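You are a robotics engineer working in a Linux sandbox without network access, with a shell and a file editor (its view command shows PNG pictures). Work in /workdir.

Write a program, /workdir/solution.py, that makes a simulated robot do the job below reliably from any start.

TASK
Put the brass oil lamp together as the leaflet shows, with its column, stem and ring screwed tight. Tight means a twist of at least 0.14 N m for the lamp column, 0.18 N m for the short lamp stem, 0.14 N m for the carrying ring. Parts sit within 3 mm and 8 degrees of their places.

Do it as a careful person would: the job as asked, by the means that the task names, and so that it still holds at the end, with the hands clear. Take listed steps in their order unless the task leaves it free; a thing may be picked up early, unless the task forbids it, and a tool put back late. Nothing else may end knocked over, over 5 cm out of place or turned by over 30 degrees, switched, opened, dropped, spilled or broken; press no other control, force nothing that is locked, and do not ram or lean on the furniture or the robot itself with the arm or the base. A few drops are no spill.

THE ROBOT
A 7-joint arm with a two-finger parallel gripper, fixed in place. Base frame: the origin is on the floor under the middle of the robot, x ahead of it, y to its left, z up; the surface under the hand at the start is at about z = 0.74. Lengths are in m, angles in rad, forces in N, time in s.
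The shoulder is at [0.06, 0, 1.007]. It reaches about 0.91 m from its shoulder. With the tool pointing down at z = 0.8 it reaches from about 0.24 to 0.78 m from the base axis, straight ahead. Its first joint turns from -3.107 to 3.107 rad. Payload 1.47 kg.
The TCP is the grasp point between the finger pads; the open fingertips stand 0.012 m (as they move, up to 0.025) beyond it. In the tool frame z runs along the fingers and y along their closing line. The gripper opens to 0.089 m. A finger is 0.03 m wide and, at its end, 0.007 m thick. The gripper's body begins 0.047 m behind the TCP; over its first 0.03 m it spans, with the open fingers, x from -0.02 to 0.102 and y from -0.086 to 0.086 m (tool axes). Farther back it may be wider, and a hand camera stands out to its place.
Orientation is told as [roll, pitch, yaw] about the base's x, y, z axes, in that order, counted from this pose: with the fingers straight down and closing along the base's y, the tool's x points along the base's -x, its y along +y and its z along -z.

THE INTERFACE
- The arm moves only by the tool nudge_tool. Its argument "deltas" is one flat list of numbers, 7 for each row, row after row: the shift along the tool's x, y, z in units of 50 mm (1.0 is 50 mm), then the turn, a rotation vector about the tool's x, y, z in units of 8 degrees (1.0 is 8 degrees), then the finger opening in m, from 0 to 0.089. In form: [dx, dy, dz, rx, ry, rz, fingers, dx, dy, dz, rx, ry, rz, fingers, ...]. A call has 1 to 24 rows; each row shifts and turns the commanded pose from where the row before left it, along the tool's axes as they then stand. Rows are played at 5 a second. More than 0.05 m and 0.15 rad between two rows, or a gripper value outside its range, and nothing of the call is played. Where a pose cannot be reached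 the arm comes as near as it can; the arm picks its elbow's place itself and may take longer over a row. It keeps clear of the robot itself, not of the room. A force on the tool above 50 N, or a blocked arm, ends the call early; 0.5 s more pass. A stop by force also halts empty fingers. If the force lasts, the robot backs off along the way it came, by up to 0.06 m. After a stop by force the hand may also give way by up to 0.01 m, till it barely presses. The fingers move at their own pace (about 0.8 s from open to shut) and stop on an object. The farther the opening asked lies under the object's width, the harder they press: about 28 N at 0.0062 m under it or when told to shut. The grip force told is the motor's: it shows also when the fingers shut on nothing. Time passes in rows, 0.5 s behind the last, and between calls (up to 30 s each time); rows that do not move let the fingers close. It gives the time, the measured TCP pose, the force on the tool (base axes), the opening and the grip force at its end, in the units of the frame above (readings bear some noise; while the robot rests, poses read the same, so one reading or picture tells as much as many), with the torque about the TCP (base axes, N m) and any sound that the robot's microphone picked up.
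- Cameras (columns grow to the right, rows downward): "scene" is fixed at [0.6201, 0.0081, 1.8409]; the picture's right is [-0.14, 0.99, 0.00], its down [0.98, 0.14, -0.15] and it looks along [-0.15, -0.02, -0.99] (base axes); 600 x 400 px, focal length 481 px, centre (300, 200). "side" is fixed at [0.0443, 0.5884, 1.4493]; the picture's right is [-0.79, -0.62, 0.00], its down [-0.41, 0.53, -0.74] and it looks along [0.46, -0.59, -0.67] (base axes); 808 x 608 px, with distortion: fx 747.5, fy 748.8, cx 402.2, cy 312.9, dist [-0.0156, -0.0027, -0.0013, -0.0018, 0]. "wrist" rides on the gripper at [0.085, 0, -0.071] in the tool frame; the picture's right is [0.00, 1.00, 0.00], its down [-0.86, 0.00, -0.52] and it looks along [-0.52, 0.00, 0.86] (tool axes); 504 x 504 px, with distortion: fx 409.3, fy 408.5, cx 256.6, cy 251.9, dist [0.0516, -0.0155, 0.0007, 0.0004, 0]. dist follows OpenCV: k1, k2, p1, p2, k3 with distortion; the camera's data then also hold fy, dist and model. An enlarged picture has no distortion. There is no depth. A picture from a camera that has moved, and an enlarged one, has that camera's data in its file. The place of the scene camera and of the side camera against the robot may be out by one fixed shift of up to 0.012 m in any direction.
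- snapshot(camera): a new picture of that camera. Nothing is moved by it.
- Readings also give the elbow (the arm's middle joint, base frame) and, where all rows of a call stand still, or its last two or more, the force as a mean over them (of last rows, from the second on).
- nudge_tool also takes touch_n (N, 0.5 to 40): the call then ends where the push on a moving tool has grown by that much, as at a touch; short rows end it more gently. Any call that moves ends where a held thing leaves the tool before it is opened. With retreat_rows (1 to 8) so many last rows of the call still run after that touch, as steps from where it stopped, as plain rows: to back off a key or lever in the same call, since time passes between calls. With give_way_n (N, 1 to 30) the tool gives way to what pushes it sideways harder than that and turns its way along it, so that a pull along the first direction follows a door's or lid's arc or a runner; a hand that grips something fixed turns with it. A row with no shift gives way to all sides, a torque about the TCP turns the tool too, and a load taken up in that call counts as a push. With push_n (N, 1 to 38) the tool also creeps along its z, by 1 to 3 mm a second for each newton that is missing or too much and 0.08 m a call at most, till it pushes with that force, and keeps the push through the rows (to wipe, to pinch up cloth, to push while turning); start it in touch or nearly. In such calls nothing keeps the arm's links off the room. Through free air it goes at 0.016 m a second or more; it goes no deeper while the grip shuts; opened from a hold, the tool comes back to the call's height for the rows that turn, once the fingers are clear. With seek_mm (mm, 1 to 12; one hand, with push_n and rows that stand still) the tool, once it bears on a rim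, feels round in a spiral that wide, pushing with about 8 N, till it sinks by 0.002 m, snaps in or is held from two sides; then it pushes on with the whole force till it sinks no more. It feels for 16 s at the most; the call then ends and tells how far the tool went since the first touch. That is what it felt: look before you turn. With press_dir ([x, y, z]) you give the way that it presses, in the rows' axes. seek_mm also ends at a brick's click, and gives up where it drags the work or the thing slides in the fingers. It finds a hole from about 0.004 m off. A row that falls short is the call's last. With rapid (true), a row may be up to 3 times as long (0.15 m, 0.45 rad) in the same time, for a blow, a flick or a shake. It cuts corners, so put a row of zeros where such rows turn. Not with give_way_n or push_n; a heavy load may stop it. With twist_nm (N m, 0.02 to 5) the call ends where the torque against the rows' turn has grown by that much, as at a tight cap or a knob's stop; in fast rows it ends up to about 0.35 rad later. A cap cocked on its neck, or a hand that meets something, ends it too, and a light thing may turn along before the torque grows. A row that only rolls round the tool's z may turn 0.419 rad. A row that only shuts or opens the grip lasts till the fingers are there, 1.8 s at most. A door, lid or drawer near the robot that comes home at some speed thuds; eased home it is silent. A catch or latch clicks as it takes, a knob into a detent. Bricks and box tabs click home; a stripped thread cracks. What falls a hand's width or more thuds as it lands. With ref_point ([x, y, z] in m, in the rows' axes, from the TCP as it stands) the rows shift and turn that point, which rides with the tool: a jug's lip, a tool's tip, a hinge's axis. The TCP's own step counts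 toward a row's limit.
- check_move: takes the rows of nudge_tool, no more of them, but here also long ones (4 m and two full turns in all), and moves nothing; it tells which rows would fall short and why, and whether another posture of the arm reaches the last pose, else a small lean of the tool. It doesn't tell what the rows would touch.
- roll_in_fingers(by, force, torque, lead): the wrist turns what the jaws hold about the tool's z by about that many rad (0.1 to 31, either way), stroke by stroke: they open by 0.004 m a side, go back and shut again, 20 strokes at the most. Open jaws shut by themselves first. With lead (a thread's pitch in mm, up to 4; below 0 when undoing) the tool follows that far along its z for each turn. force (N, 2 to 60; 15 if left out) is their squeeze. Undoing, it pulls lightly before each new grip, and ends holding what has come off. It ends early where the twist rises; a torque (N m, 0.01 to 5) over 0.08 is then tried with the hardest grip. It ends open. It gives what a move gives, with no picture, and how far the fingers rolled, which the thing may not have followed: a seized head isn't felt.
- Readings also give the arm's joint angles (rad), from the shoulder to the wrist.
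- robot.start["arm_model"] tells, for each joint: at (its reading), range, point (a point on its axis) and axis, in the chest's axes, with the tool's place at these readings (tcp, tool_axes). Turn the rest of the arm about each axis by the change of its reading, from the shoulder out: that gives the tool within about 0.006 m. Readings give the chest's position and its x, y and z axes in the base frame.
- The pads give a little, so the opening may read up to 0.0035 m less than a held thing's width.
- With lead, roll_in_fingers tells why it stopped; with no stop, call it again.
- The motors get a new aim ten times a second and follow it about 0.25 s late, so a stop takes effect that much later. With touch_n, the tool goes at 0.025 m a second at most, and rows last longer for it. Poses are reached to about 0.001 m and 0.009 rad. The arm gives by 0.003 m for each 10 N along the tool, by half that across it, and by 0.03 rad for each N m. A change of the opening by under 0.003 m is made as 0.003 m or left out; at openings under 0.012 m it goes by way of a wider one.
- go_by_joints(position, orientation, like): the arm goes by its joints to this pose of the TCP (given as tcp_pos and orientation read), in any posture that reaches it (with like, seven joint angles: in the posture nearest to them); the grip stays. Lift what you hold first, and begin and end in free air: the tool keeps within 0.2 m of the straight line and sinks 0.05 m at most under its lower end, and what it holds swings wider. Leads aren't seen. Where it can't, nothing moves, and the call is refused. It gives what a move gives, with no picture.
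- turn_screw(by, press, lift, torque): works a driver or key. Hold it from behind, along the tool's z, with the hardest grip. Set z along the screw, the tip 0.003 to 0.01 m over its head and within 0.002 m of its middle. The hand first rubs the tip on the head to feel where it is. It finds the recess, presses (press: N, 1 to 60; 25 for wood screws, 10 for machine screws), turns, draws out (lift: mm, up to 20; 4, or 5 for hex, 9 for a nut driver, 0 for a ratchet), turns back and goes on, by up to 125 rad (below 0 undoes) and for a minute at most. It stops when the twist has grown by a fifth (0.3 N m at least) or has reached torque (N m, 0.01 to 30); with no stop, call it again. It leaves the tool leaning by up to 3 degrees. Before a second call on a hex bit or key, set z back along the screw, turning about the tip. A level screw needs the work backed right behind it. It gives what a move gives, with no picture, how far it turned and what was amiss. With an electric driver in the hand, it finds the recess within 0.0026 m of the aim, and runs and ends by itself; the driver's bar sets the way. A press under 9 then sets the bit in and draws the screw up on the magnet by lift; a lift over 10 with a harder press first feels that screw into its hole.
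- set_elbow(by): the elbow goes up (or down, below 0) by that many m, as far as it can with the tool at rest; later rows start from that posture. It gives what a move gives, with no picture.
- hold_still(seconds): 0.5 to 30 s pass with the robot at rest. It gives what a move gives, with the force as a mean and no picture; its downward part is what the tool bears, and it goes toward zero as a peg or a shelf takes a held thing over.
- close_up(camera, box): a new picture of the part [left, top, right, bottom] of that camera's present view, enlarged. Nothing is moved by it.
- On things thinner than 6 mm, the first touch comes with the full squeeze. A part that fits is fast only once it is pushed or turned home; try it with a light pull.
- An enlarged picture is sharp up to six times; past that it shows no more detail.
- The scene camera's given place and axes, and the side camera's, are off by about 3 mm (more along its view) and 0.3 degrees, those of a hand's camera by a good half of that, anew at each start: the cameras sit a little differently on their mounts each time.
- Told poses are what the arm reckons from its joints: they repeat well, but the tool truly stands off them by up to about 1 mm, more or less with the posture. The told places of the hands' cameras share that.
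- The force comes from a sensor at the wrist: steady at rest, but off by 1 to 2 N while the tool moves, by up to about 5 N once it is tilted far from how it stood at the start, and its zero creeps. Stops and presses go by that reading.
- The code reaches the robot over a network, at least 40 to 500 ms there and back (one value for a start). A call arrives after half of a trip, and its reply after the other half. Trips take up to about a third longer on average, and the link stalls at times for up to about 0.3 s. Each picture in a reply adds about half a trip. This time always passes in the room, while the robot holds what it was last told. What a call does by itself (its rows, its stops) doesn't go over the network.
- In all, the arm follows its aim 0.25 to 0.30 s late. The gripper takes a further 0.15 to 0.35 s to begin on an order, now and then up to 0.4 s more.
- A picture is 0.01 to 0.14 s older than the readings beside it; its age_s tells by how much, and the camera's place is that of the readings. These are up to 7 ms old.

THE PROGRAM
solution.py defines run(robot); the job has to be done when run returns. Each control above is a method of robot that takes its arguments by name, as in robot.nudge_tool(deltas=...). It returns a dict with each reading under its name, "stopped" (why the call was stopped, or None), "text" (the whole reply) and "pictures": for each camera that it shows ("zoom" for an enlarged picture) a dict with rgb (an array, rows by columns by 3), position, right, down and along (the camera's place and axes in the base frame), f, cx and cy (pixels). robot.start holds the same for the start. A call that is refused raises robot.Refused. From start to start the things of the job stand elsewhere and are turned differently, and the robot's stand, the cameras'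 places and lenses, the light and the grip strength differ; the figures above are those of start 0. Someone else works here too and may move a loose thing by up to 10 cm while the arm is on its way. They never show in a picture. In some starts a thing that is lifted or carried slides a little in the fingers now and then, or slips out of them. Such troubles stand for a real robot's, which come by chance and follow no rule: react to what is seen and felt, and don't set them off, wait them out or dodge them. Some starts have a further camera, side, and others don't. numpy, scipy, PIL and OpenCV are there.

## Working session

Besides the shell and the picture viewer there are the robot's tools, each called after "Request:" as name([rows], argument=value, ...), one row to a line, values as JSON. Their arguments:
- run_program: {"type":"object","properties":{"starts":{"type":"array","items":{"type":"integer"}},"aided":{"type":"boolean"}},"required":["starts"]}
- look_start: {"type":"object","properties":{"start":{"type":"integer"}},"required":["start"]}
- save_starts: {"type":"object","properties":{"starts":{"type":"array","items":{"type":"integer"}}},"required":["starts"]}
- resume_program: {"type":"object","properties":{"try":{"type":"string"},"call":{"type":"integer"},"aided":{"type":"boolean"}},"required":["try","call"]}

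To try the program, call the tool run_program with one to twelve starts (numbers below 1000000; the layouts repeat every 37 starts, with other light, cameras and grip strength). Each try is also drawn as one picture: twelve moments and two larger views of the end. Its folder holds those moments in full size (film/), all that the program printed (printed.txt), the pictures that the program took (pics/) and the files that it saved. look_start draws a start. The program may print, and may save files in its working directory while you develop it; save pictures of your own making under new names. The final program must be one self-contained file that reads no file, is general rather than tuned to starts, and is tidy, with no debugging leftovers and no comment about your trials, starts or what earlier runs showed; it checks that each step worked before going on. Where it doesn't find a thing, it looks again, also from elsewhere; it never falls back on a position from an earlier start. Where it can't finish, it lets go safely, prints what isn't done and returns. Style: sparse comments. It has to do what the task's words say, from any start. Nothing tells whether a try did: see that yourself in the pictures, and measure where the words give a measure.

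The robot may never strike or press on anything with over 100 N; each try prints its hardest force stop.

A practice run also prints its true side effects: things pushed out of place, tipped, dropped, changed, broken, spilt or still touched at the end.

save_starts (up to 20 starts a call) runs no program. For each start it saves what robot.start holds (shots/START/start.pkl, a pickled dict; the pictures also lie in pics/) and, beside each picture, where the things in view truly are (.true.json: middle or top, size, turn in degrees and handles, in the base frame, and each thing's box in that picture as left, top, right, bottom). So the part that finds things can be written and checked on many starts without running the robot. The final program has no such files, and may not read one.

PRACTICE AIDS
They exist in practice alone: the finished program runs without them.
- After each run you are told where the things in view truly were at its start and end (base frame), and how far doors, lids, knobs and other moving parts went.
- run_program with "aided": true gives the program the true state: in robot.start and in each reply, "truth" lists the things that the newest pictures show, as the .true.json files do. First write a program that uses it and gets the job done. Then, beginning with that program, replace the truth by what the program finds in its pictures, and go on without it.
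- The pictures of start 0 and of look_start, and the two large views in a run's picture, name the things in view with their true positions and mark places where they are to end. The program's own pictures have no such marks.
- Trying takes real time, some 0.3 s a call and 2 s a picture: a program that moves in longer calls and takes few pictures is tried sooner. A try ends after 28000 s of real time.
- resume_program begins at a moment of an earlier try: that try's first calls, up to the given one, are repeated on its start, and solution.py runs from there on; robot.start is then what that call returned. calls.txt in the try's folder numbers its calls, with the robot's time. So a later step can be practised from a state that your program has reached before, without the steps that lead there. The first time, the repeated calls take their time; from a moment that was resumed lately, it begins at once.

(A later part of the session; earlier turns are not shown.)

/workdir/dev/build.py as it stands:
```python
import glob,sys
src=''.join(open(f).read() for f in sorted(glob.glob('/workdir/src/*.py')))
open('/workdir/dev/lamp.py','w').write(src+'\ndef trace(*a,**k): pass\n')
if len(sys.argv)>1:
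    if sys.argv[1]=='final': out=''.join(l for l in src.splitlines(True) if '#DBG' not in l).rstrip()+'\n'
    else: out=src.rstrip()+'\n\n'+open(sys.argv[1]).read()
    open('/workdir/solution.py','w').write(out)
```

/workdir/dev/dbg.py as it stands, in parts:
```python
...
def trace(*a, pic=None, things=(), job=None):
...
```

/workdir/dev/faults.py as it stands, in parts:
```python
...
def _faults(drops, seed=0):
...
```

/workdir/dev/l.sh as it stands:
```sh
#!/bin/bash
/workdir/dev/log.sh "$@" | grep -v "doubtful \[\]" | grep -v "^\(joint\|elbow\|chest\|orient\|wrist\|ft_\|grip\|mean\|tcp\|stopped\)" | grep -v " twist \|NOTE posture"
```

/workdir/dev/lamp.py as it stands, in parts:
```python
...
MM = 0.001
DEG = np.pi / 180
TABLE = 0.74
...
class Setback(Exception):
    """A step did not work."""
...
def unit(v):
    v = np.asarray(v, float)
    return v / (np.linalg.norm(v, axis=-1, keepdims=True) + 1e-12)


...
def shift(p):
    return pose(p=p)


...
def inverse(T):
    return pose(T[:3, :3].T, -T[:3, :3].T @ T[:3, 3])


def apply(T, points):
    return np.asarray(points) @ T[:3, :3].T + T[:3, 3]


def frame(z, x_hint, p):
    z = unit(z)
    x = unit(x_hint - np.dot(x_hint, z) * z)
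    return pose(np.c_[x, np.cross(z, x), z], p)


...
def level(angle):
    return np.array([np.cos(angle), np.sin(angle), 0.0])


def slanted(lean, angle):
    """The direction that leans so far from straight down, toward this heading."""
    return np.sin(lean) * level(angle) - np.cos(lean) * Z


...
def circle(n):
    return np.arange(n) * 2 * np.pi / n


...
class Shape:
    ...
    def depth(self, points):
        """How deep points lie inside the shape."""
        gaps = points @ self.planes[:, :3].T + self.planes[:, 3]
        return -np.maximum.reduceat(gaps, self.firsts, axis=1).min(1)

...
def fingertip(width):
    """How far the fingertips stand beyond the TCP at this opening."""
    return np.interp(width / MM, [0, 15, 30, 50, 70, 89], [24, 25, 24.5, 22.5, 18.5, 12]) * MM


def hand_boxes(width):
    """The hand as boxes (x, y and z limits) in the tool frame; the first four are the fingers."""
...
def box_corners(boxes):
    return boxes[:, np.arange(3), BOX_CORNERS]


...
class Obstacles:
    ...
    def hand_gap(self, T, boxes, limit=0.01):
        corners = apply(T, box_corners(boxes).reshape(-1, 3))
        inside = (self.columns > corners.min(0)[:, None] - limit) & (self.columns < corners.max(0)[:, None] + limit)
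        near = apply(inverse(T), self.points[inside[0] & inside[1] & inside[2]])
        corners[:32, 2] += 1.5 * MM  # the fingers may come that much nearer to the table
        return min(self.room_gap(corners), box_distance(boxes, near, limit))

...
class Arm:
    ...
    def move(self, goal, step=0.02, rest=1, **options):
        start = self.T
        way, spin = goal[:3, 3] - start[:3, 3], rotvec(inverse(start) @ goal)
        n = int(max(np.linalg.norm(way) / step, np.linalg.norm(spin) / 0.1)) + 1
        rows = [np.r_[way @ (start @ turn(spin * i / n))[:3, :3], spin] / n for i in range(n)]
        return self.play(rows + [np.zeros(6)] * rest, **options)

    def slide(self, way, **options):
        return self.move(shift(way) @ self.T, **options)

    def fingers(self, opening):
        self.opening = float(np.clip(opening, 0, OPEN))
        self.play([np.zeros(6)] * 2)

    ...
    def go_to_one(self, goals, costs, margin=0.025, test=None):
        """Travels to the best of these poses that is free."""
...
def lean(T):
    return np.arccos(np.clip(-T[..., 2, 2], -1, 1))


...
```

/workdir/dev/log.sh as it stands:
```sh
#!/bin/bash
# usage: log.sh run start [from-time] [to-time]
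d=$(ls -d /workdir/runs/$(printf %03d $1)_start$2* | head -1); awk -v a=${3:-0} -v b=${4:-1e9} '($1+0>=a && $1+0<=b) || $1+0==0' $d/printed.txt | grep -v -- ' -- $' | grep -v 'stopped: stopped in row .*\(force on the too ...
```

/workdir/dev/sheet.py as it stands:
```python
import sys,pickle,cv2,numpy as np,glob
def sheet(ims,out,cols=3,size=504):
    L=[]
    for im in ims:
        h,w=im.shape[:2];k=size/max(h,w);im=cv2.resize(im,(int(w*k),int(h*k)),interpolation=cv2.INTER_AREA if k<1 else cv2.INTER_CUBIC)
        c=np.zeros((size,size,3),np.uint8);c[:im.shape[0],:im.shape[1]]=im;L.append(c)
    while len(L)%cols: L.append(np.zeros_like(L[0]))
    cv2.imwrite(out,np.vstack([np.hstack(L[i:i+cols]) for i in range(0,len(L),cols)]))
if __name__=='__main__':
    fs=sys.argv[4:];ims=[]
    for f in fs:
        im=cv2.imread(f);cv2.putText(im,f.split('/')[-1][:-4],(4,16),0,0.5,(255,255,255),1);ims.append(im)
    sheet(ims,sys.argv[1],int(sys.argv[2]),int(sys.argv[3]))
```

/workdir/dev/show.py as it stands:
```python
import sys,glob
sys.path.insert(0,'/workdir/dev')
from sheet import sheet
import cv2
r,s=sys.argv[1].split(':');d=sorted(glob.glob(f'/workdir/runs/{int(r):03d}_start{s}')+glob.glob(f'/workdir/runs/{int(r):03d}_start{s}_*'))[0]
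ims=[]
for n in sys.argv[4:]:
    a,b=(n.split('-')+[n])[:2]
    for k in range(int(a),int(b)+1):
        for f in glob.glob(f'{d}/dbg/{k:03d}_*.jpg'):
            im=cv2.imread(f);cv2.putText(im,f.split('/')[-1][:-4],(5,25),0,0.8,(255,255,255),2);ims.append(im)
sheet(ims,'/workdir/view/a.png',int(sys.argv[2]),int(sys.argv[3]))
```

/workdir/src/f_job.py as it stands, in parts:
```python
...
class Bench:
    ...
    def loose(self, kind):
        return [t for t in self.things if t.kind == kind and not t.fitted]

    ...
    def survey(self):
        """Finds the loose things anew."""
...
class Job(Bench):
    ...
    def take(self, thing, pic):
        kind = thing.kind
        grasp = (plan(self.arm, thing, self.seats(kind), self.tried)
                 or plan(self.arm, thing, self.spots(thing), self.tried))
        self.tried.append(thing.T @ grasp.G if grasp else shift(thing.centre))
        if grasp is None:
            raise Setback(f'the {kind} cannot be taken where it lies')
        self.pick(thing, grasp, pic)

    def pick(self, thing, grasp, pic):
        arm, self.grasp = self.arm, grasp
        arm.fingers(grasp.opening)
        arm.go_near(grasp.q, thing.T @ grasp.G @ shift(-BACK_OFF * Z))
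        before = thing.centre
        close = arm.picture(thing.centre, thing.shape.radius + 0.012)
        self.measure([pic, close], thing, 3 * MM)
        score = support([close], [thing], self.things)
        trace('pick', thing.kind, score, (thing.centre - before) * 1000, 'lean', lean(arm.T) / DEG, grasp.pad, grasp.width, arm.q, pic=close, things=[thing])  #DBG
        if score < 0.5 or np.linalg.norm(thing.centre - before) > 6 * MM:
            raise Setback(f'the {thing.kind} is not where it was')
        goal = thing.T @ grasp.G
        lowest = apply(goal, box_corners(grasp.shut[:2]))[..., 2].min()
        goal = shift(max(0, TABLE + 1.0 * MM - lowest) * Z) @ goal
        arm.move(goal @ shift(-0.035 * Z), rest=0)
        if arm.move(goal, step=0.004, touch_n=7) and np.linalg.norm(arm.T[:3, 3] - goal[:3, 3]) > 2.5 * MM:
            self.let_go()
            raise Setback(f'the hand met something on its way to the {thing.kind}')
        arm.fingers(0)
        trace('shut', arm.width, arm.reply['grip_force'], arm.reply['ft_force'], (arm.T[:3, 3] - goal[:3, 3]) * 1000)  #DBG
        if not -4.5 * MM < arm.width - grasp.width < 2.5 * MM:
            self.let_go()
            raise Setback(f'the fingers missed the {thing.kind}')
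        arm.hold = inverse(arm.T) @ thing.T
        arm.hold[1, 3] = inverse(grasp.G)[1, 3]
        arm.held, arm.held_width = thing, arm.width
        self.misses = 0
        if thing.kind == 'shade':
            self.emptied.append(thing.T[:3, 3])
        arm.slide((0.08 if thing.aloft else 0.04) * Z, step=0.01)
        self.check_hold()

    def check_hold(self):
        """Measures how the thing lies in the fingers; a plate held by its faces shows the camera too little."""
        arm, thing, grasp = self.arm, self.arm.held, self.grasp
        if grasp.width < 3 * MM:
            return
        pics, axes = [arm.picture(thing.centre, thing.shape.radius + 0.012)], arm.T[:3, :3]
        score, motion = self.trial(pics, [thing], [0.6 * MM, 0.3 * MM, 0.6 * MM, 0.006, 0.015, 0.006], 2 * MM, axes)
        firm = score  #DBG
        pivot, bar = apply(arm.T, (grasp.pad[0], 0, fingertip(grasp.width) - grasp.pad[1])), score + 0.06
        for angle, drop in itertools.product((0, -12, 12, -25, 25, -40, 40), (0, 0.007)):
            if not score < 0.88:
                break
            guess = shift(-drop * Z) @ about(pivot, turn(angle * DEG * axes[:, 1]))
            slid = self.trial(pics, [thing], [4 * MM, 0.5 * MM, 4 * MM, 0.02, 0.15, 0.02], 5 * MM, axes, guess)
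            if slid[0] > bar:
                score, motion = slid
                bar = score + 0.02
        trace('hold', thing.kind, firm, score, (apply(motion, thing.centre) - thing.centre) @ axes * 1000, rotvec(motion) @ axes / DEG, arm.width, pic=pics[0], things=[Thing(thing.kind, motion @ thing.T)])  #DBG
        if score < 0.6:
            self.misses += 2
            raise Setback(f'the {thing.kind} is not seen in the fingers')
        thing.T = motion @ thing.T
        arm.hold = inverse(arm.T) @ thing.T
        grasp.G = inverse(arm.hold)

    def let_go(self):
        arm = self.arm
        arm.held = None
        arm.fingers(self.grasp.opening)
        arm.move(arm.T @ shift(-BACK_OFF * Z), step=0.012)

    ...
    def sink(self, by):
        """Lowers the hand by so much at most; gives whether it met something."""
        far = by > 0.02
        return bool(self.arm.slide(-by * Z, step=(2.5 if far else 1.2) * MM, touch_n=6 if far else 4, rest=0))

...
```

```bash
cd /workdir && python3 dev/show.py 33:7 3 500 130 131 132 133 134 && ls runs/033_start7 | head -30; grep -n "nudge\|go_by" runs/033_start7/calls.txt | sed -n '/^68[0-9]/p' | cut -c1-250; sed -n 684,692p runs/033_start7/calls.txt | cut -c1-300
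```

```text
calls.txt
dbg
film
film.png
pics
printed.txt
solution.py
state_499.pkl
state_511.pkl
state_514.pkl
state_525.pkl
state_539.pkl
state_542.pkl
state_554.pkl
state_565.pkl
state_576.pkl
state_579.pkl
state_603.pkl
state_614.pkl
state_625.pkl
state_636.pkl
state_647.pkl
state_658.pkl
state_669.pkl
state_680.pkl
state_691.pkl
state_702.pkl
state_716.pkl
state_719.pkl
680:680 1145.2 s nudge_tool
681:681 1147.7 s go_by_joints
684:684 1150.0 s nudge_tool
685:685 1152.3 s go_by_joints
687:687 1153.9 s nudge_tool
688:688 1156.9 s nudge_tool
689:689 1159.5 s nudge_tool
684 1150.0 s nudge_tool
685 1152.3 s go_by_joints
686 1152.6 s close_up
687 1153.9 s nudge_tool
688 1156.9 s nudge_tool
689 1159.5 s nudge_tool
690 1162.2 s nudge_tool
691 1164.2 s nudge_tool
692 1166.6 s go_by_joints
```

View /workdir/view/a.png

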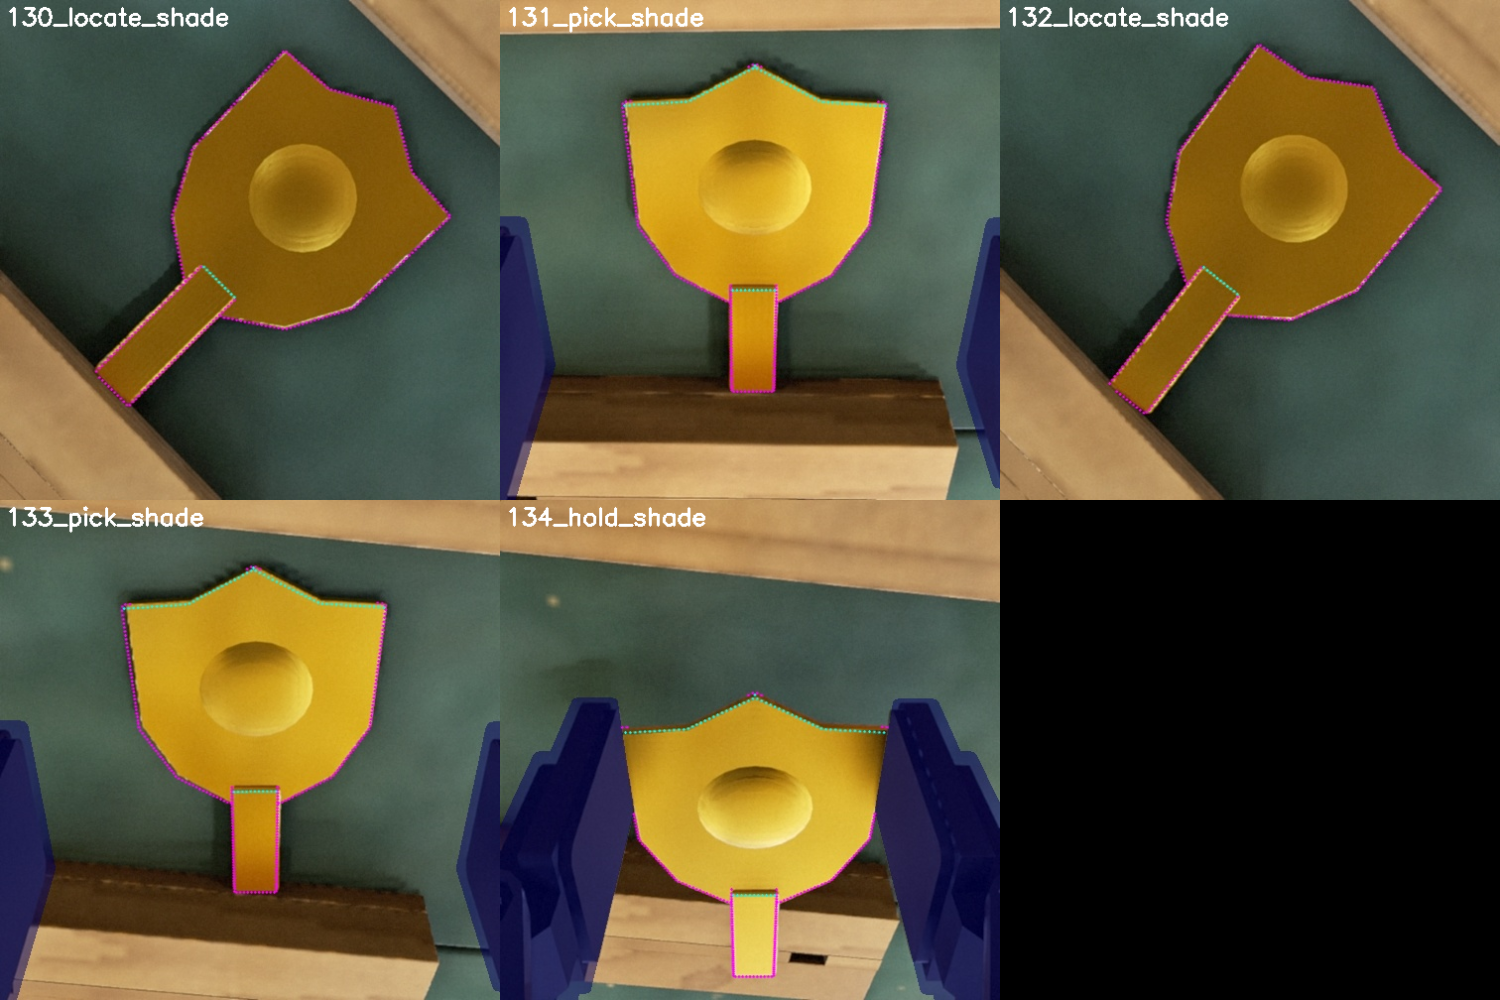

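```bash
cd /workdir && python3 - <<'E'
import re
p='src/f_job.py'; s=open(p).read()
old=s[s.index("        lowest = apply(goal, box_corners(grasp.shut[:2]))[..., 2].min()\n"):s.index("        arm.fingers(0)\n        trace('shut'")]
new='''        room = apply(goal, box_corners(grasp.shut[:2]))[..., 2].min() - TABLE
        goal = shift(max(0, 1.0 * MM - room) * Z) @ goal
        arm.move(goal @ shift(-0.035 * Z), rest=0)
        if arm.move(goal, step=0.004, touch_n=7) and np.linalg.norm(arm.T[:3, 3] - goal[:3, 3]) > 2.5 * MM:
            self.let_go()
            raise Setback(f'the hand met something on its way to the {thing.kind}')
        if thing.kind == 'shade' and room < 3 * MM:
            self.feel_for_table()
'''
s=s.replace(old,new)
s=s.replace('''    def check_hold(self):
''','''    def feel_for_table(self):
        """Sets the fingertips so that they just brush the table when shut; they reach farther as they close."""
        arm = self.arm
        growth = (fingertip(self.grasp.width) - fingertip(arm.width)) * np.cos(lean(arm.T))
        z0 = arm.T[2, 3]  #DBG
        if self.sink(growth + 5 * MM):
            trace('NOTE table', (arm.T[2, 3] - z0) * 1000, growth * 1000, arm.reply['ft_force'])  #DBG
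            arm.slide((growth - 0.4 * MM) * Z)

    def check_hold(self):
''')
open(p,'w').write(s)
E
python3 dev/build.py dev/dbg.py; cat dev/resume.txt; cat > dev/hook.py <<'E'
exec(open('/workdir/dev/faults.py').read(), globals())
globals()['PATIENCE'] = 450
_faults(['shade', 'shade', 'shade', 'shade', 'shade'], 2)
E
```

```text
/workdir/runs/027_start7/state_499.pkl
```

Request:
resume_program(try="027_start7", call=499)

```text
start 7: the program ran to its end; ended at 1048 s after 203 calls; force stops 0; side effects: none; picture: runs/034_start7/film.png
truly, at the start (base frame, m): lamp foot middle [0.508, 0.101, 0.762], turned 56.0 degrees; four-beaked oil font middle [0.292, 0.401, 0.758], turned -13.0 degrees; wick holder middle [0.442, 0.249, 0.758], turned 72.0 degrees; wick holder middle [0.41, 0.321, 0.758], turned -169.0 degrees; wick holder middle [0.128, 0.578, 0.758], turned -73.0 degrees; wick holder middle [0.243, 0.617, 0.758], turned -52.0 degrees; font lid middle [0.442, 0.654, 0.75], turned -110.0 degrees; lamp shade middle [0.622, 0.021, 0.793], turned -45.0 degrees; lamp shade middle [0.685, -0.044, 0.793], turned -45.0 degrees; lamp column middle [0.553, 0.26, 0.756], turned -119.0 degrees; short lamp stem middle [0.553, -0.022, 0.753], turned -64.0 degrees; carrying ring middle [0.868, 0.094, 0.748], turned -15.0 degrees; wick block middle [0.396, 0.509, 0.749], turned -45.0 degrees
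truly, at the end (base frame, m): lamp foot middle [0.508, 0.101, 0.762], turned 57.0 degrees; four-beaked oil font middle [0.509, 0.101, 0.85], turned -87.0 degrees; wick holder middle [0.561, 0.16, 0.875], turned 52.0 degrees; wick holder middle [0.457, 0.044, 0.875], turned 145.0 degrees; wick holder middle [0.567, 0.049, 0.875], turned -140.0 degrees; wick holder middle [0.451, 0.154, 0.875], turned -110.0 degrees; font lid middle [0.509, 0.101, 0.876], turned -73.0 degrees; lamp shade middle [0.675, 0.07, 0.742], turned -48.0 degrees; lamp shade middle [0.706, 0.03, 0.743], turned 10.0 degrees; lamp column middle [0.508, 0.101, 0.835], turned 70.0 degrees; short lamp stem middle [0.508, 0.101, 0.917], turned 68.0 degrees; carrying ring middle [0.508, 0.101, 0.969], turned -62.0 degrees; shade block middle [0.653, -0.012, 0.751], turned -45.0 degrees; peg board middle [0.785, 0.078, 0.751], turned -45.0 degrees
nf 0 
1013.3 c666 plan shade inf 0 
1013.3 c666 SETBACK the shade cannot be taken where it lies 
1013.3 c666 -- 
1016.1 c669 locate shade 0.8182 [0.675 0.069 0.743] 90 #149
1016.1 c669 plan shade inf 0 
1016.1 c669 plan shade inf 0 
1016.1 c669 SETBACK the shade cannot be taken where it lies 
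1016.1 c669 -- 
1019.0 c672 locate shade 0.8884 [0.706 0.03  0.743] 90 #150
1019.0 c672 plan shade inf 0 
1019.0 c672 plan shade inf 0 
1019.0 c672 SETBACK the shade cannot be taken where it lies 
1019.0 c672 -- 
1021.9 c675 locate shade 0.8207 [0.675 0.069 0.743] 90 #151
1021.9 c675 plan shade inf 0 
1021.9 c675 plan shade inf 0 
1021.9 c675 SETBACK the shade cannot be taken where it lies 
1021.9 c675 -- 
1024.6 c678 locate shade 0.9042 [0.706 0.03  0.743] 90 #152
1024.6 c678 plan shade inf 0 
1024.6 c678 plan shade inf 0 
1024.6 c678 SETBACK the shade cannot be taken where it lies 
1024.6 c678 -- 
1027.5 c681 locate shade 0.8215 [0.675 0.07  0.743] 90 #153
1027.5 c681 plan shade inf 0 
1027.5 c681 plan shade inf 0 
1027.5 c681 SETBACK the shade cannot be taken where it lies 
1027.5 c681 -- 
1030.4 c684 locate shade 0.9089 [0.706 0.03  0.743] 90 #154
1030.4 c684 plan shade inf 0 
1030.4 c684 plan shade inf 0 
1030.4 c684 SETBACK the shade cannot be taken where it lies 
1030.4 c684 -- 
1033.3 c687 locate shade 0.8188 [0.675 0.07  0.743] 90 #155
1033.3 c687 plan shade inf 0 
1033.3 c687 plan shade inf 0 
1033.3 c687 SETBACK the shade cannot be taken where it lies 
1033.3 c687 -- 
1036.0 c690 locate shade 0.882 [0.707 0.03  0.743] 90 #156
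1036.0 c690 plan shade inf 0 
1036.0 c690 plan shade inf 0 
1036.0 c690 SETBACK the shade cannot be taken where it lies 
1036.0 c690 -- 
1038.8 c693 locate shade 0.8168 [0.675 0.07  0.743] 90 #157
1038.8 c693 plan shade inf 0 
1038.8 c693 plan shade inf 0 
1038.8 c693 SETBACK the shade cannot be taken where it lies 
1038.8 c693 -- 
1041.5 c696 locate shade 0.8881 [0.706 0.03  0.743] 90 #158
1041.5 c696 plan shade inf 0 
1041.5 c696 plan shade inf 0 
1041.5 c696 SETBACK the shade cannot be taken where it lies 
1041.5 c696 -- 
1044.3 c699 locate shade 0.8089 [0.675 0.07  0.743] 90 #159
1044.3 c699 plan shade inf 0 
1044.3 c699 plan shade inf 0 
1044.3 c699 SETBACK the shade cannot be taken where it lies 
1044.3 c699 -- 
1047.1 c702 locate shade 0.8954 [0.706 0.03  0.743] 90 #160
1047.1 c702 plan shade inf 0 
1047.1 c702 plan shade inf 0 
1047.1 c702 SETBACK the shade cannot be taken where it lies 
the shade cannot be taken where it lies
```

```bash
cd /workdir && dev/l.sh 34 7 | head -40; python3 dev/show.py 34:7 3 500 97 98 101 102 103 104
```

```text
 843.2 c503 locate shade 0.9725 [0.622 0.02 0.792] 0.06942 #95
 843.2 c503 plan shade 0.9583 0 
 848.4 c506 pick shade 0.9914 [-0.018 0.181 0.183] lean 0.2234 [-0.008 0.007] 0.056 [0.044 0.4 0.003 1.751 -0.005 0.99 -0.731] #96
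 855.1 c509 shut 0.0556 27.7 [-0.2 -0.3 0.] [-0.444 -0.096 -0.909] 
 857.1 c511 hold shade 0.9946 0.9946 [-0.33 -0.016 -0.355] [-0.169 -0.079 -0.023] 0.0556 #97
 857.1 c511 NOTE test drop shade [0.138 0.005 0.99] 3 [0.627 0.025 0.877] 
 863.1 c514 DROP time_s: 863.1
 863.1 c514 SETBACK the shade slipped out of the fingers 
 864.6 c516 doubtful [('shade', 0.93, array([0.673, 0.064, 0.754]))] #98
 864.6 c517 locate shade 0.9551 [0.685 -0.045 0.792] 0.0772 #99
 864.6 c517 plan shade 0.1696 0 
 869.3 c520 pick shade 0.9246 [0.08 0.258 0.213] lean 0.181 [0. 0.014] 0.056 [-0.065 0.613 -0.009 1.438 0.009 1.093 -0.855] #100
 876.0 c523 shut 0.0556 27.7 [-0.3 -0.2 -0.1] [0.397 -0.264 0.711] 
 878.0 c525 hold shade 0.9895 0.9895 [-0.031 -0.119 -0.348] [0.3 -0.199 -0.096] 0.0556 #101
 878.0 c525 NOTE test drop shade [0.131 -0.009 0.991] 1 [0.686 -0.045 0.871] 
 884.1 c528 DROP time_s: 884.1
 884.1 c528 SETBACK the shade slipped out of the fingers 
 886.4 c530 doubtful [('shade', 0.89, array([0.707, 0.03 , 0.743]))] #102
 886.4 c531 locate shade 0.8232 [0.675 0.07 0.743] 90 #103
 886.4 c531 plan shade inf 0 
 886.4 c531 plan shade inf 0 
 886.4 c531 SETBACK the shade cannot be taken where it lies 
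 889.4 c534 locate shade 0.9072 [0.706 0.03 0.743] 90 #104
 889.4 c534 plan shade inf 0 
 889.4 c534 plan shade inf 0 
 889.4 c534 SETBACK the shade cannot be taken where it lies 
 892.2 c537 locate shade 0.8224 [0.675 0.07 0.743] 90 #105
 892.2 c537 plan shade inf 0 
 892.2 c537 plan shade inf 0 
 892.2 c537 SETBACK the shade cannot be taken where it lies 
 894.9 c540 locate shade 0.8902 [0.706 0.03 0.743] 90 #106
 894.9 c540 plan shade inf 0 
 894.9 c540 plan shade inf 0 
 894.9 c540 SETBACK the shade cannot be taken where it lies 
 897.7 c543 locate shade 0.8091 [0.675 0.07 0.743] 90 #107
 897.7 c543 plan shade inf 0 
 897.7 c543 plan shade inf 0 
 897.7 c543 SETBACK the shade cannot be taken where it lies 
 900.4 c546 locate shade 0.9177 [0.706 0.03 0.743] 90 #108
 900.4 c546 plan shade inf 0 
```

View /workdir/view/a.png

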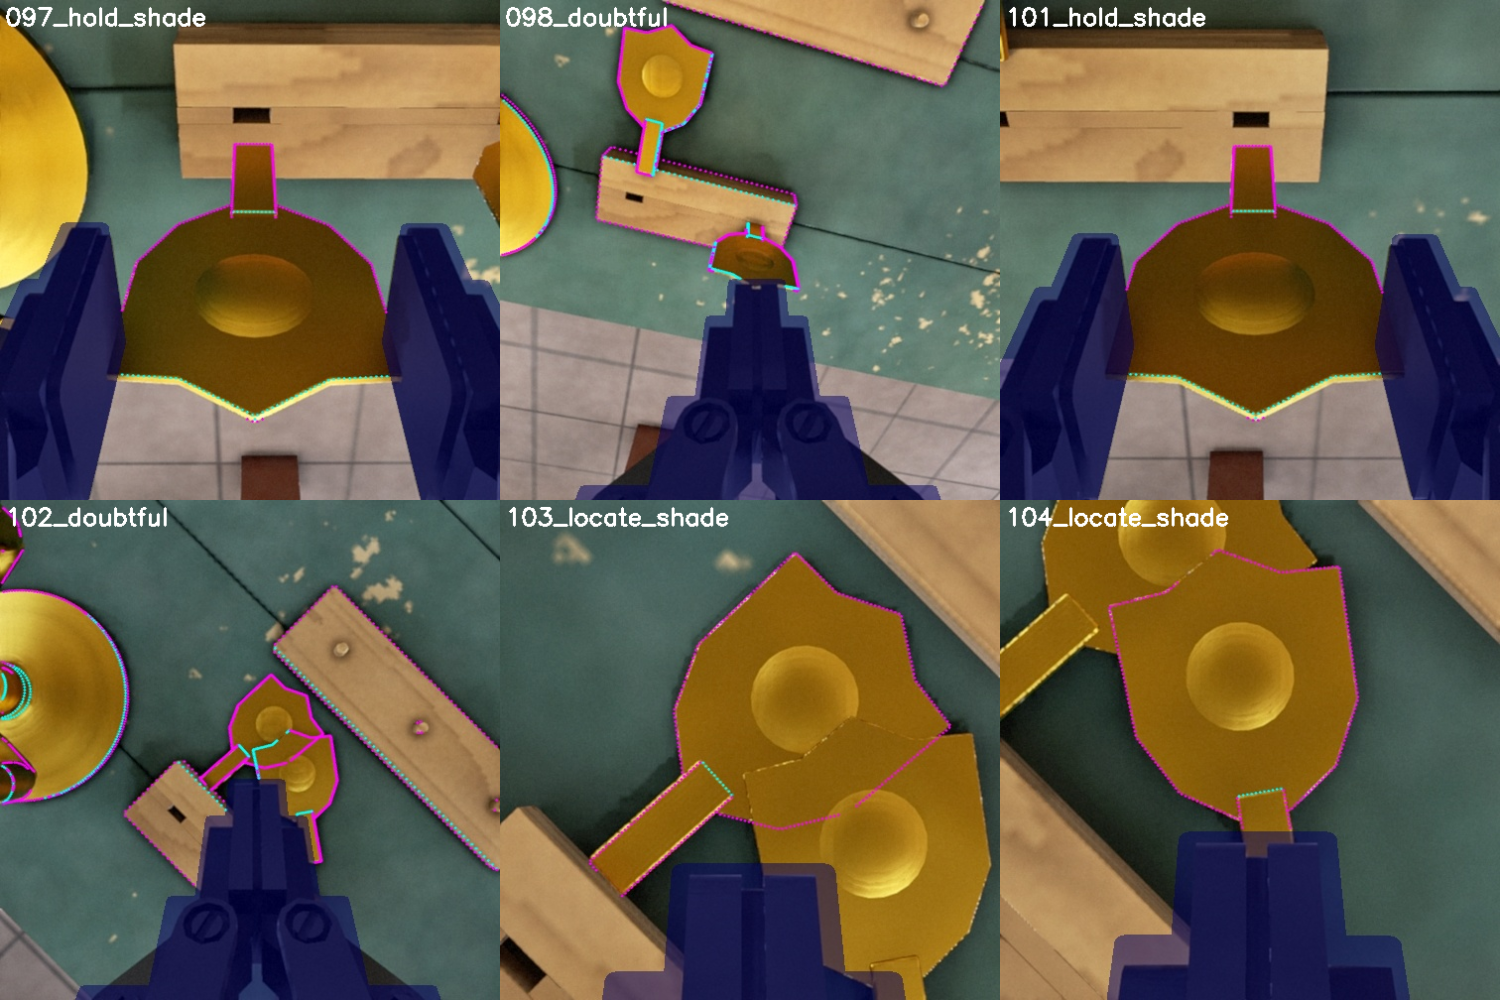

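```bash
cd /workdir && cat src/c_find.py src/b_vision.py
```

```text
# ---------------------------------------------------------------- finding things

CELL = 1.25 * MM
PLANE = TABLE + 0.012
INVENTORY = {'leaflet': 1, 'shade block': 1, 'peg board': 1, 'wick block': 1, 'foot': 1, 'font': 1, 'lid': 1,
             'column': 1, 'stem': 1, 'ring': 1, 'shade': 2, 'wick holder': 4}
LYING = {'column': 93, 'stem': 88, 'ring': 99, 'wick holder': 90, 'shade': 90}
PERIOD = {'font': np.pi, 'shade block': np.pi, 'peg board': np.pi, 'wick block': np.pi, 'leaflet': 2 * np.pi}


def on_table(kind, T):
    """The pose T, raised or lowered till the thing rests on the table."""
    return shift((TABLE - apply(T, SHAPES[kind].corners)[:, 2].min()) * Z) @ T


def rest_poses(kind):
    """The ways a thing can rest, round the origin, each with the angle after which it looks the same."""
    poses = [] if kind in ('ring', 'shade') else [(np.eye(4), PERIOD.get(kind, 0))]
    if kind in LYING:
        poses.append((turn(LYING[kind] * DEG * X) @ shift(-SHAPES[kind].centre), 2 * np.pi))
    if kind == 'shade':
        poses.append((turn(68.4 * DEG * Y) @ shift(-SHAPES[kind].centre), 2 * np.pi))
    return [(on_table(kind, T), period) for T, period in poses]


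def shades_in(block):
    return [Thing('shade', block.T @ shift((x * MM, 0, 6 * MM))) for x in (-45, 45)]


def plan_view(pics):
    """Pictures taken from one place, redrawn as one that looks straight down on the table."""
    eye = pics[0].eye
    rims = np.vstack([pic.on_plane(BOX_CORNERS[:4, 1:] * pic.seen.shape[::-1], PLANE) for pic in pics])[:, :2]
    low, high = np.maximum(rims.min(0), (-0.1, -0.95)), np.minimum(rims.max(0), (1.15, 0.95))
    rows, columns = np.maximum((high - low) / CELL, 8).astype(int)
    view = Picture(np.zeros((rows, columns, 3), np.uint8), pose(np.c_[Y, X, -Z], eye), (eye[2] - PLANE) / CELL,
                   *((eye[:2] - low) / CELL)[::-1], seen=np.zeros((rows, columns), np.uint8))
    grid = view.on_plane(np.dstack(np.meshgrid(np.arange(columns), np.arange(rows))), PLANE).astype(np.float32)
    for pic in pics:
        uv = pic.project(grid).astype(np.float32)
        seen = cv2.remap(pic.seen, uv, None, cv2.INTER_NEAREST) > 0
        rgb = cv2.remap(pic.smooth(0.4 * pic.f / view.f), uv, None, cv2.INTER_LINEAR, borderMode=cv2.BORDER_REPLICATE)
        view.rgb[seen], view.seen[seen] = rgb[seen], 1
    return view


def table_mask(view):
    green = ((likeness(view.rgb, 'table') > 0.5) & (view.seen > 0)).astype(np.uint8)
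    n, labels, stats, _ = cv2.connectedComponentsWithStats(cv2.morphologyEx(green, cv2.MORPH_OPEN, disc(6)))
    mask = np.zeros_like(green)
    if n > 1:
        large = np.flatnonzero(stats[1:, 4] > 0.05 * stats[1:, 4].max()) + 1
        fill(mask, np.argwhere(np.isin(labels, large)[::3, ::3])[:, ::-1] * 3.0)
    return mask


def table_margins(view, things, places):
    """How far these places lie inside the part of the table that is seen to be bare, or to bear these things."""
    top = (likeness(view.rgb, 'table') > 0.5) & (view.seen > 0)
    for thing in things:
        top |= (grow(view.mask(thing.shape.pieces, thing.T), 8) > 0) & (thing.kind != 'leaflet')
    top = cv2.morphologyEx(np.pad(top, 12).astype(np.uint8), cv2.MORPH_CLOSE, disc(5))
    inside = cv2.distanceTransform(top, cv2.DIST_L2, 3) * CELL
    return cv2.remap(inside, (view.project(places[None]) + 12).astype(np.float32), None, cv2.INTER_NEAREST)[0]


def match(view, evidence, kind, T, reach):
    """Slides a thing's silhouette over the evidence by up to reach (cells); gives gain, quality and pose."""
    shape = SHAPES[kind]
    outlines = [view.project(apply(T, piece)) for piece in shape.pieces]
    corner = np.floor(np.vstack(outlines).min(0)).astype(int) - 5
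    body = np.zeros((np.vstack(outlines).max(0).astype(int) + 7 - corner)[::-1], np.uint8)
    for outline in outlines:
        fill(body, outline - corner)
    kernel = (body - 0.4 * (grow(body, 4) - grow(body, 1))).astype(np.float32)
    offset = np.float32([[1, 0, reach[0] - corner[0]], [0, 1, reach[1] - corner[1]]])
    window = cv2.warpAffine(evidence, offset, (body.shape[1] + 2 * int(reach[0]), body.shape[0] + 2 * int(reach[1])))
    _, gain, _, at = cv2.minMaxLoc(cv2.matchTemplate(window, kernel, cv2.TM_CCORR))
    du, dv = (np.array(at) - reach) * CELL
    T = shift((dv, du, 0)) @ T
    if kind == 'wick holder':
        wick, brass = (cv2.getRectSubPix(view.rgb, (n, n), view.project(apply(T, z * MM * Z)).tolist())
                       for n, z in ((4, 33), (10, 19)))
        white, yellow = likeness(wick, 'paper').mean(), ramp(yellowness(brass), 0.2, 0.36).mean()
        gain *= (0.3 + 0.7 * ramp(white, 0, 0.5)) * ramp(yellow, 0.1, 0.4)
    return gain, gain / abs(kernel).sum(), T


def best_match(view, evidence, kind, box):
    left, top, width, height = box
    middle = view.on_plane((left + width / 2, top + height / 2), PLANE) * [1, 1, 0]
    reach = np.array([width, height]) // 2 + 2
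    results = []
    for rest, period in rest_poses(kind):
        angles = np.arange(0, period, 10 * DEG) if period else [0]
        if kind == 'leaflet':
            angles = heading(middle) + np.arange(-70, 71, 7) * DEG
        gain, quality, T = max((match(view, evidence, kind, shift(middle) @ turn(a * Z) @ rest, reach) for a in angles),
                               key=lambda result: result[0])
        for step in (4, 2, 1):
            centre = apply(T, SHAPES[kind].centre)
            turns = [about(centre, turn(a * DEG * Z)) @ T for a in ((-step, 0, step) if period else (0,))]
            gain, quality, T = max((match(view, evidence, kind, T, np.array([12, 12])) for T in turns),
                                   key=lambda result: result[0])
        results.append((quality if kind == 'wick holder' else gain * quality * (gain > 0), quality, T))
    return max(results, key=lambda result: result[0])


def find(view, wanted, known):
    """Finds the wanted kinds of things in a plan view, leaving out what the known things account for."""
    found, table = [], grow(table_mask(view), 8)
    for colour in ('paper', 'wood', 'brass', 'small brass'):
        kinds = [kind for kind in wanted if SHAPES[kind].colour == colour]
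        if not kinds:
            continue
        like = likeness(view.rgb, colour)
        neutral = likeness(view.rgb, 'paper' if 'brass' in colour else 'brass')
        evidence = (like - (1 - like) * (1 - neutral)) * view.seen * table
        for thing in known + found:
            covered = grow(view.mask(thing.shape.pieces, thing.T), 3) > 0
            if thing.shape.colour != 'wood' or colour == 'wood':
                evidence[covered] = 0
            elif colour == 'small brass':
                evidence[covered] = likeness(view.rgb[covered], 'brass') * 2 - 1
        solid = cv2.morphologyEx((evidence > 0.3).astype(np.uint8), cv2.MORPH_OPEN, disc(1))
        n, labels, stats, _ = cv2.connectedComponentsWithStats(grow(solid, 4))
        areas = np.bincount(labels[solid > 0], minlength=n) * CELL ** 2
        options = {}
        while kinds:
            for blob, kind in itertools.product(range(1, n), set(kinds)):
                if (blob, kind) not in options and areas[blob] > 0.2 * SHAPES[kind].radius ** 2:
                    options[blob, kind] = best_match(view, evidence, kind, stats[blob, :4])
            good = [key for key, result in options.items()
                    if key[1] in kinds and result[1] > (0.1 if colour == 'paper' else 0.42)]
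            if not good:
                break
            blob, kind = max(good, key=lambda key: options[key][0])
            found.append(Thing(kind, options[blob, kind][2]))
            kinds.remove(kind)
            taken = grow(view.mask(found[-1].shape.pieces, found[-1].T), 2) > 0
            evidence[taken] = np.minimum(evidence[taken], 0)
            areas -= np.bincount(labels[taken & (solid > 0)], minlength=n) * CELL ** 2
            options = {key: result for key, result in options.items() if key[0] not in set(labels[taken]) | {blob}}
    return found


# ---------------------------------------------------------------- pictures

class Picture:
    def __init__(self, rgb, C, f, cx, cy, seen=None):
        self.rgb, self.C, self.f, self.middle = rgb, C, f, np.array([cx, cy]) - 0.5
        self.seen = np.ones(rgb.shape[:2], np.uint8) if seen is None else seen
        self.tool = None  #DBG
        self.blurred, self.cluttered = {}, False

    @property
    def eye(self):
        return self.C[:3, 3]

    def project(self, points):
        v = (np.asarray(points) - self.eye) @ self.C[:3, :3]
        return np.clip(self.middle + self.f * v[..., :2] / np.maximum(v[..., 2:], 0.01), -2e4, 2e4)

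    def on_plane(self, pixels, height):
        v = (np.asarray(pixels, float) - self.middle) / self.f
        ray = v @ self.C[:3, :2].T + self.C[:3, 2]
        return self.eye + ray * (height - self.eye[2]) / np.minimum(ray[..., 2:], -0.2)

    def shows(self, points):
        u, v = np.round(self.project(points)).astype(int).T
        h, w = self.seen.shape
        return (u > 1) & (u < w - 2) & (v > 1) & (v < h - 2) & (self.seen[v.clip(0, h - 1), u.clip(0, w - 1)] > 0)

    def mask(self, pieces, T=np.eye(4)):
        mask = np.zeros(self.seen.shape, np.uint8)
        for piece in pieces:
            fill(mask, self.project(apply(T, piece)))
        return mask

    def blank(self, pieces, T=np.eye(4), border=2):
        self.seen[grow(self.mask(pieces, T), border) > 0] = 0

    def smooth(self, sigma):
        sigma = round(2 * sigma) / 2
        if sigma not in self.blurred:
            self.blurred[sigma] = cv2.GaussianBlur(self.rgb.astype(np.float32), (0, 0), max(sigma, 0.7))
        return self.blurred[sigma]


def fill(mask, pixels):
    cv2.fillConvexPoly(mask, cv2.convexHull(np.round(pixels * 8).astype(np.int32)), 1, shift=3)


def disc(radius):
    return cv2.getStructuringElement(cv2.MORPH_ELLIPSE, (2 * radius + 1, 2 * radius + 1))


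def grow(mask, radius):
    return cv2.dilate(mask, disc(radius))


def ramp(value, low, high):
    return np.clip((value - low) / (high - low), 0, 1)


def yellowness(rgb):
    r, g, b = np.moveaxis(np.asarray(rgb, np.float32), -1, 0)
    return (r + g - 2 * b) / (r + g + 2 * b + 12)


def likeness(rgb, colour):
    """From 0 to 1: how much each pixel looks like this material."""
    r, g, b = np.moveaxis(np.asarray(rgb, np.float32), -1, 0)
    yellow, red = yellowness(rgb), (r - g) / (r + g + 12)
    if colour == 'brass':
        return ramp(yellow + 0.3 * np.maximum(0.17 - red, 0) * (yellow > 0.2), 0.38, 0.54)
    if colour == 'small brass':
        return np.maximum(ramp(yellow, 0.2, 0.36), likeness(rgb, 'paper') * ramp(b, 110, 150))
    if colour == 'wood':
        return ramp(yellow, 0.08, 0.18) * ramp(-yellow, -0.54, -0.42) * ramp(red, 0.0, 0.06)
    if colour == 'table':
        return ramp(-red, 0.03, 0.09) * ramp(-yellow, -0.3, -0.2)
    return ramp(np.minimum(r, b), 70, 105) * ramp(-abs(yellow), -0.2, -0.12) * ramp(red, -0.09, -0.05)


# ---------------------------------------------------------------- fitting edges

def edge_clues(pic, thing, others, reach):
    """Sample points of a thing's edges, their normals, and the picture's steps across them within reach."""
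    points, across, rim = thing.shape.outline(apply(inverse(thing.T), pic.eye))
    points, across = apply(thing.T, points), across @ thing.T[:3, :3].T
    keep = np.flatnonzero(pic.shows(points))[:600]
    sight = unit(thing.centre - pic.eye)
    for other in dict.fromkeys([thing, *others]):
        aside = np.linalg.norm(np.cross(other.centre - pic.eye, sight))
        if len(keep) and aside < thing.shape.radius + other.shape.radius:
            back = inverse(other.T)
            probe = points[keep] + 0.2 * MM * across[keep] * rim[keep, None]
            keep = keep[~other.shape.hides(apply(back, probe), apply(back, pic.eye))]
    if len(keep) < 8:
        return None
    points, across, rim = points[keep], across[keep], rim[keep]
    pixel = np.median((points - pic.eye) @ pic.C[:3, 2]) / pic.f
    step = max(reach / 16, 0.6 * pixel)
    n = int(reach / step) + 6
    offsets = np.arange(-n, n + 1) * step
    uv = pic.project(points[:, None] + offsets[:, None] * across[:, None]).astype(np.float32)
    strip = cv2.remap(pic.smooth(0.7 * step / pixel), uv, None, cv2.INTER_LINEAR, borderMode=cv2.BORDER_REPLICATE)
    seen = cv2.remap(pic.seen, uv, None, cv2.INTER_NEAREST)
    slope = np.linalg.norm(strip[:, 2:] - strip[:, :-2], axis=2)
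    before, slope, after = slope[:, 2:-4], slope[:, 3:-3], slope[:, 4:-2]
    peak = (slope > before) & (slope >= after) & (seen[:, 4:-4] > 0)
    places = offsets[4:-4] + step * 0.5 * (after - before) / np.maximum(2 * slope - before - after, 1e-3) * peak
    like = likeness(strip, thing.shape.colour)
    drop = like[:, :-8] - like[:, 8:]
    contrast = slope / (np.linalg.norm(strip[:, 4:-4], axis=2) + 40)
    strength = contrast ** 2 / (contrast ** 2 + 0.07 ** 2)
    strength *= peak * np.where(rim[:, None], np.clip(0.3 + 0.7 * drop, 0.3 if pic.cluttered else 0.03, 1), 0.3)
    return points, across, rim, places, strength, pixel


def twist_rows(points, across, centre, axes):
    return np.c_[across @ axes, np.cross(points - centre, across) @ axes]


def moved(T, twist, centre, axes):
    return shift(axes @ twist[:3]) @ about(centre, turn(axes @ twist[3:6])) @ T


def fit(pics, things, slack, others=(), reach=5 * MM, axes=np.eye(3), lens=None):
    """Moves things, as one body, onto their edges in the pictures; gives how well these bear them out.

    slack is how far they may be off along and about the axes. With lens, the same for the hand camera's
    mount, the pictures' cameras are corrected too.
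    """
    prior = 1 / np.square(np.r_[slack, [] if lens is None else lens])
    total = np.zeros(len(prior))
    for span in [max(reach / 1.7 ** i, 0.9 * MM) for i in range(int(np.log(reach / MM) / np.log(1.7)) + 3)]:
        centre, views = things[0].centre, []
        for pic, thing in itertools.product(pics, things):
            clues = edge_clues(pic, thing, [*things, *others], span)
            if clues:
                rows = twist_rows(*clues[:2], centre, axes)
                if lens is not None:
                    rows = np.c_[rows, -twist_rows(*clues[:2], pic.eye, pic.C[:3, :3])]
                views.append((rows, *clues[3:]))
        change = np.zeros(len(prior))
        for narrow in (0.5, 0.5, 0.4, 0.4, 0.3, 0.3, 0.25, 0.25):
            H, g = np.diag(prior), -prior * total
            for rows, places, strength, pixel in views:
                sigma = max(narrow * span, 0.8 * pixel)
                pull = strength * np.exp(-0.5 * ((places - (rows @ change)[:, None]) / sigma) ** 2)
                mass = pull.sum(1) + 1e-9
                weight = mass / (mass + 0.15) * min(0.3, 60 / len(rows)) / sigma ** 2
                H = H + (rows.T * weight) @ rows
                g = g + rows.T @ (weight * (pull * places).sum(1) / mass)
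            change = np.linalg.solve(H, g)
        total += change
        for thing in things:
            thing.T = moved(thing.T, change, centre, axes)
        if lens is not None:
            for pic in pics:
                pic.C = pic.C @ shift(change[6:9]) @ turn(change[9:])
    return support(pics, things, others)


def support(pics, things, others=()):
    """The share of the things' silhouette that lies on a step in the pictures; nan if too little is in view."""
    hits = []
    for pic, thing in itertools.product(pics, things):
        clues = edge_clues(pic, thing, [*things, *others], 1.5 * MM)
        if clues:
            _, _, rim, places, strength, pixel = clues
            near = abs(places) < max(0.5 * MM * thing.shape.step ** 0.7, 1.2 * pixel)
            hits.extend(ramp((strength * near).max(1), 0.03, 0.2)[rim | pic.cluttered])
    return np.mean(hits) if len(hits) > 20 else np.nan
```

```bash
cd /workdir && python3 - <<'E'
p='src/f_job.py'; s=open(p).read()
s=s.replace('''        if grasp is None:
            raise Setback(f'the {kind} cannot be taken where it lies')
        self.pick(thing, grasp, pic)
''','''        if grasp is None:
            self.drag(thing)
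            raise Setback(f'the {kind} cannot be taken where it lies')
        self.pick(thing, grasp, pic)

    def way_out(self, thing):
        """A free way over the table that leaves the thing more in the open and within reach."""
        points = thing.points[::len(thing.shape.points) // 200 + 1]
        others = [t for t in self.things if t is not thing]
        safe = (self.places[self.margins > thing.shape.radius + 0.012] - thing.centre) * [1, 1, 0]

        def gaps(way):
            return -np.array([t.shape.depth(apply(inverse(t.T), points + way)).max() for t in others])

        least, ways = np.minimum(gaps(0), 3 * MM) - 0.7 * MM, []
        for direction in map(level, circle(24) + len(self.tried)):
            ahead = safe[unit(safe) @ direction > 0.99] @ direction
            for way in np.outer(np.arange(0.01, min(ahead.max(initial=0), 0.125), 0.01), direction):
                left = gaps(way)
                if (left < least).any():
                    break
                out = np.linalg.norm((thing.centre + way - self.arm.chain.shoulder)[:2])
                ways.append((np.minimum(left - 0.045, 0).sum() - 0.2 * max(out - 0.55, 0) + 0.02 * (way @ direction), way))
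        if not ways:
            raise Setback(f'the {thing.kind} is hemmed in')
        return max(ways, key=lambda entry: entry[0])[1]

    def drag(self, thing):
        """Presses the shut fingertips on a thing and draws it into the open."""
        arm, obstacles, boxes, way = self.arm, self.arm.obstacles(thing), hand_boxes(0), self.way_out(thing)
        top = min(thing.points, key=lambda point: np.linalg.norm((point - thing.centre)[:2]) - point[2])
        goals = []
        for tilt, angle, roll in itertools.product((0, 20, 40, 55), circle(12), circle(4)):
            T = frame(slanted(tilt * DEG, angle), level(angle + roll), top)
            tips = apply(T, box_corners(boxes[:2]).reshape(-1, 3))
            goals.append(shift(top + 0.03 * Z - tips[tips[:, 2] < tips[:, 2].min() + MM].mean(0)) @ T)
        arm.fingers(0)
        arm.go_to_one(goals, 2 * lean(np.array(goals)), 0.01, lambda T: all(
            obstacles.hand_gap(shift(share * way - 0.03 * Z) @ T, boxes) > 0 for share in np.linspace(0, 1, 5)))
        trace('NOTE drag', thing.kind, top, way, lean(arm.T) / DEG)  #DBG
        if self.sink(0.035):
            arm.slide(way, step=0.008, push_n=5, press_dir=(-Z @ arm.T[:3, :3]).tolist())
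            thing.T = shift(way) @ thing.T
            trace('dragged', arm.reply['ft_force'], arm.T[:3, 3])  #DBG
        arm.slide(0.04 * Z)
''')
s=s.replace('''        arm = self.arm
        if self.stale or not self.loose(kind):
            self.survey()
''','''        arm = self.arm
        if arm.width < 0.012:
            arm.fingers(0.05)
        if self.stale or not self.loose(kind):
            self.survey()
''')
open(p,'w').write(s)
E
python3 dev/build.py dev/dbg.py; ls runs/034_start7/state* | head -8; echo /workdir/runs/034_start7/state_531.pkl > dev/resume.txt; cat > dev/hook.py <<'E'
globals()['PATIENCE'] = 250
E
```

```text
runs/034_start7/state_499.pkl
runs/034_start7/state_511.pkl
runs/034_start7/state_514.pkl
runs/034_start7/state_525.pkl
runs/034_start7/state_528.pkl
runs/034_start7/state_531.pkl
runs/034_start7/state_534.pkl
runs/034_start7/state_537.pkl
```

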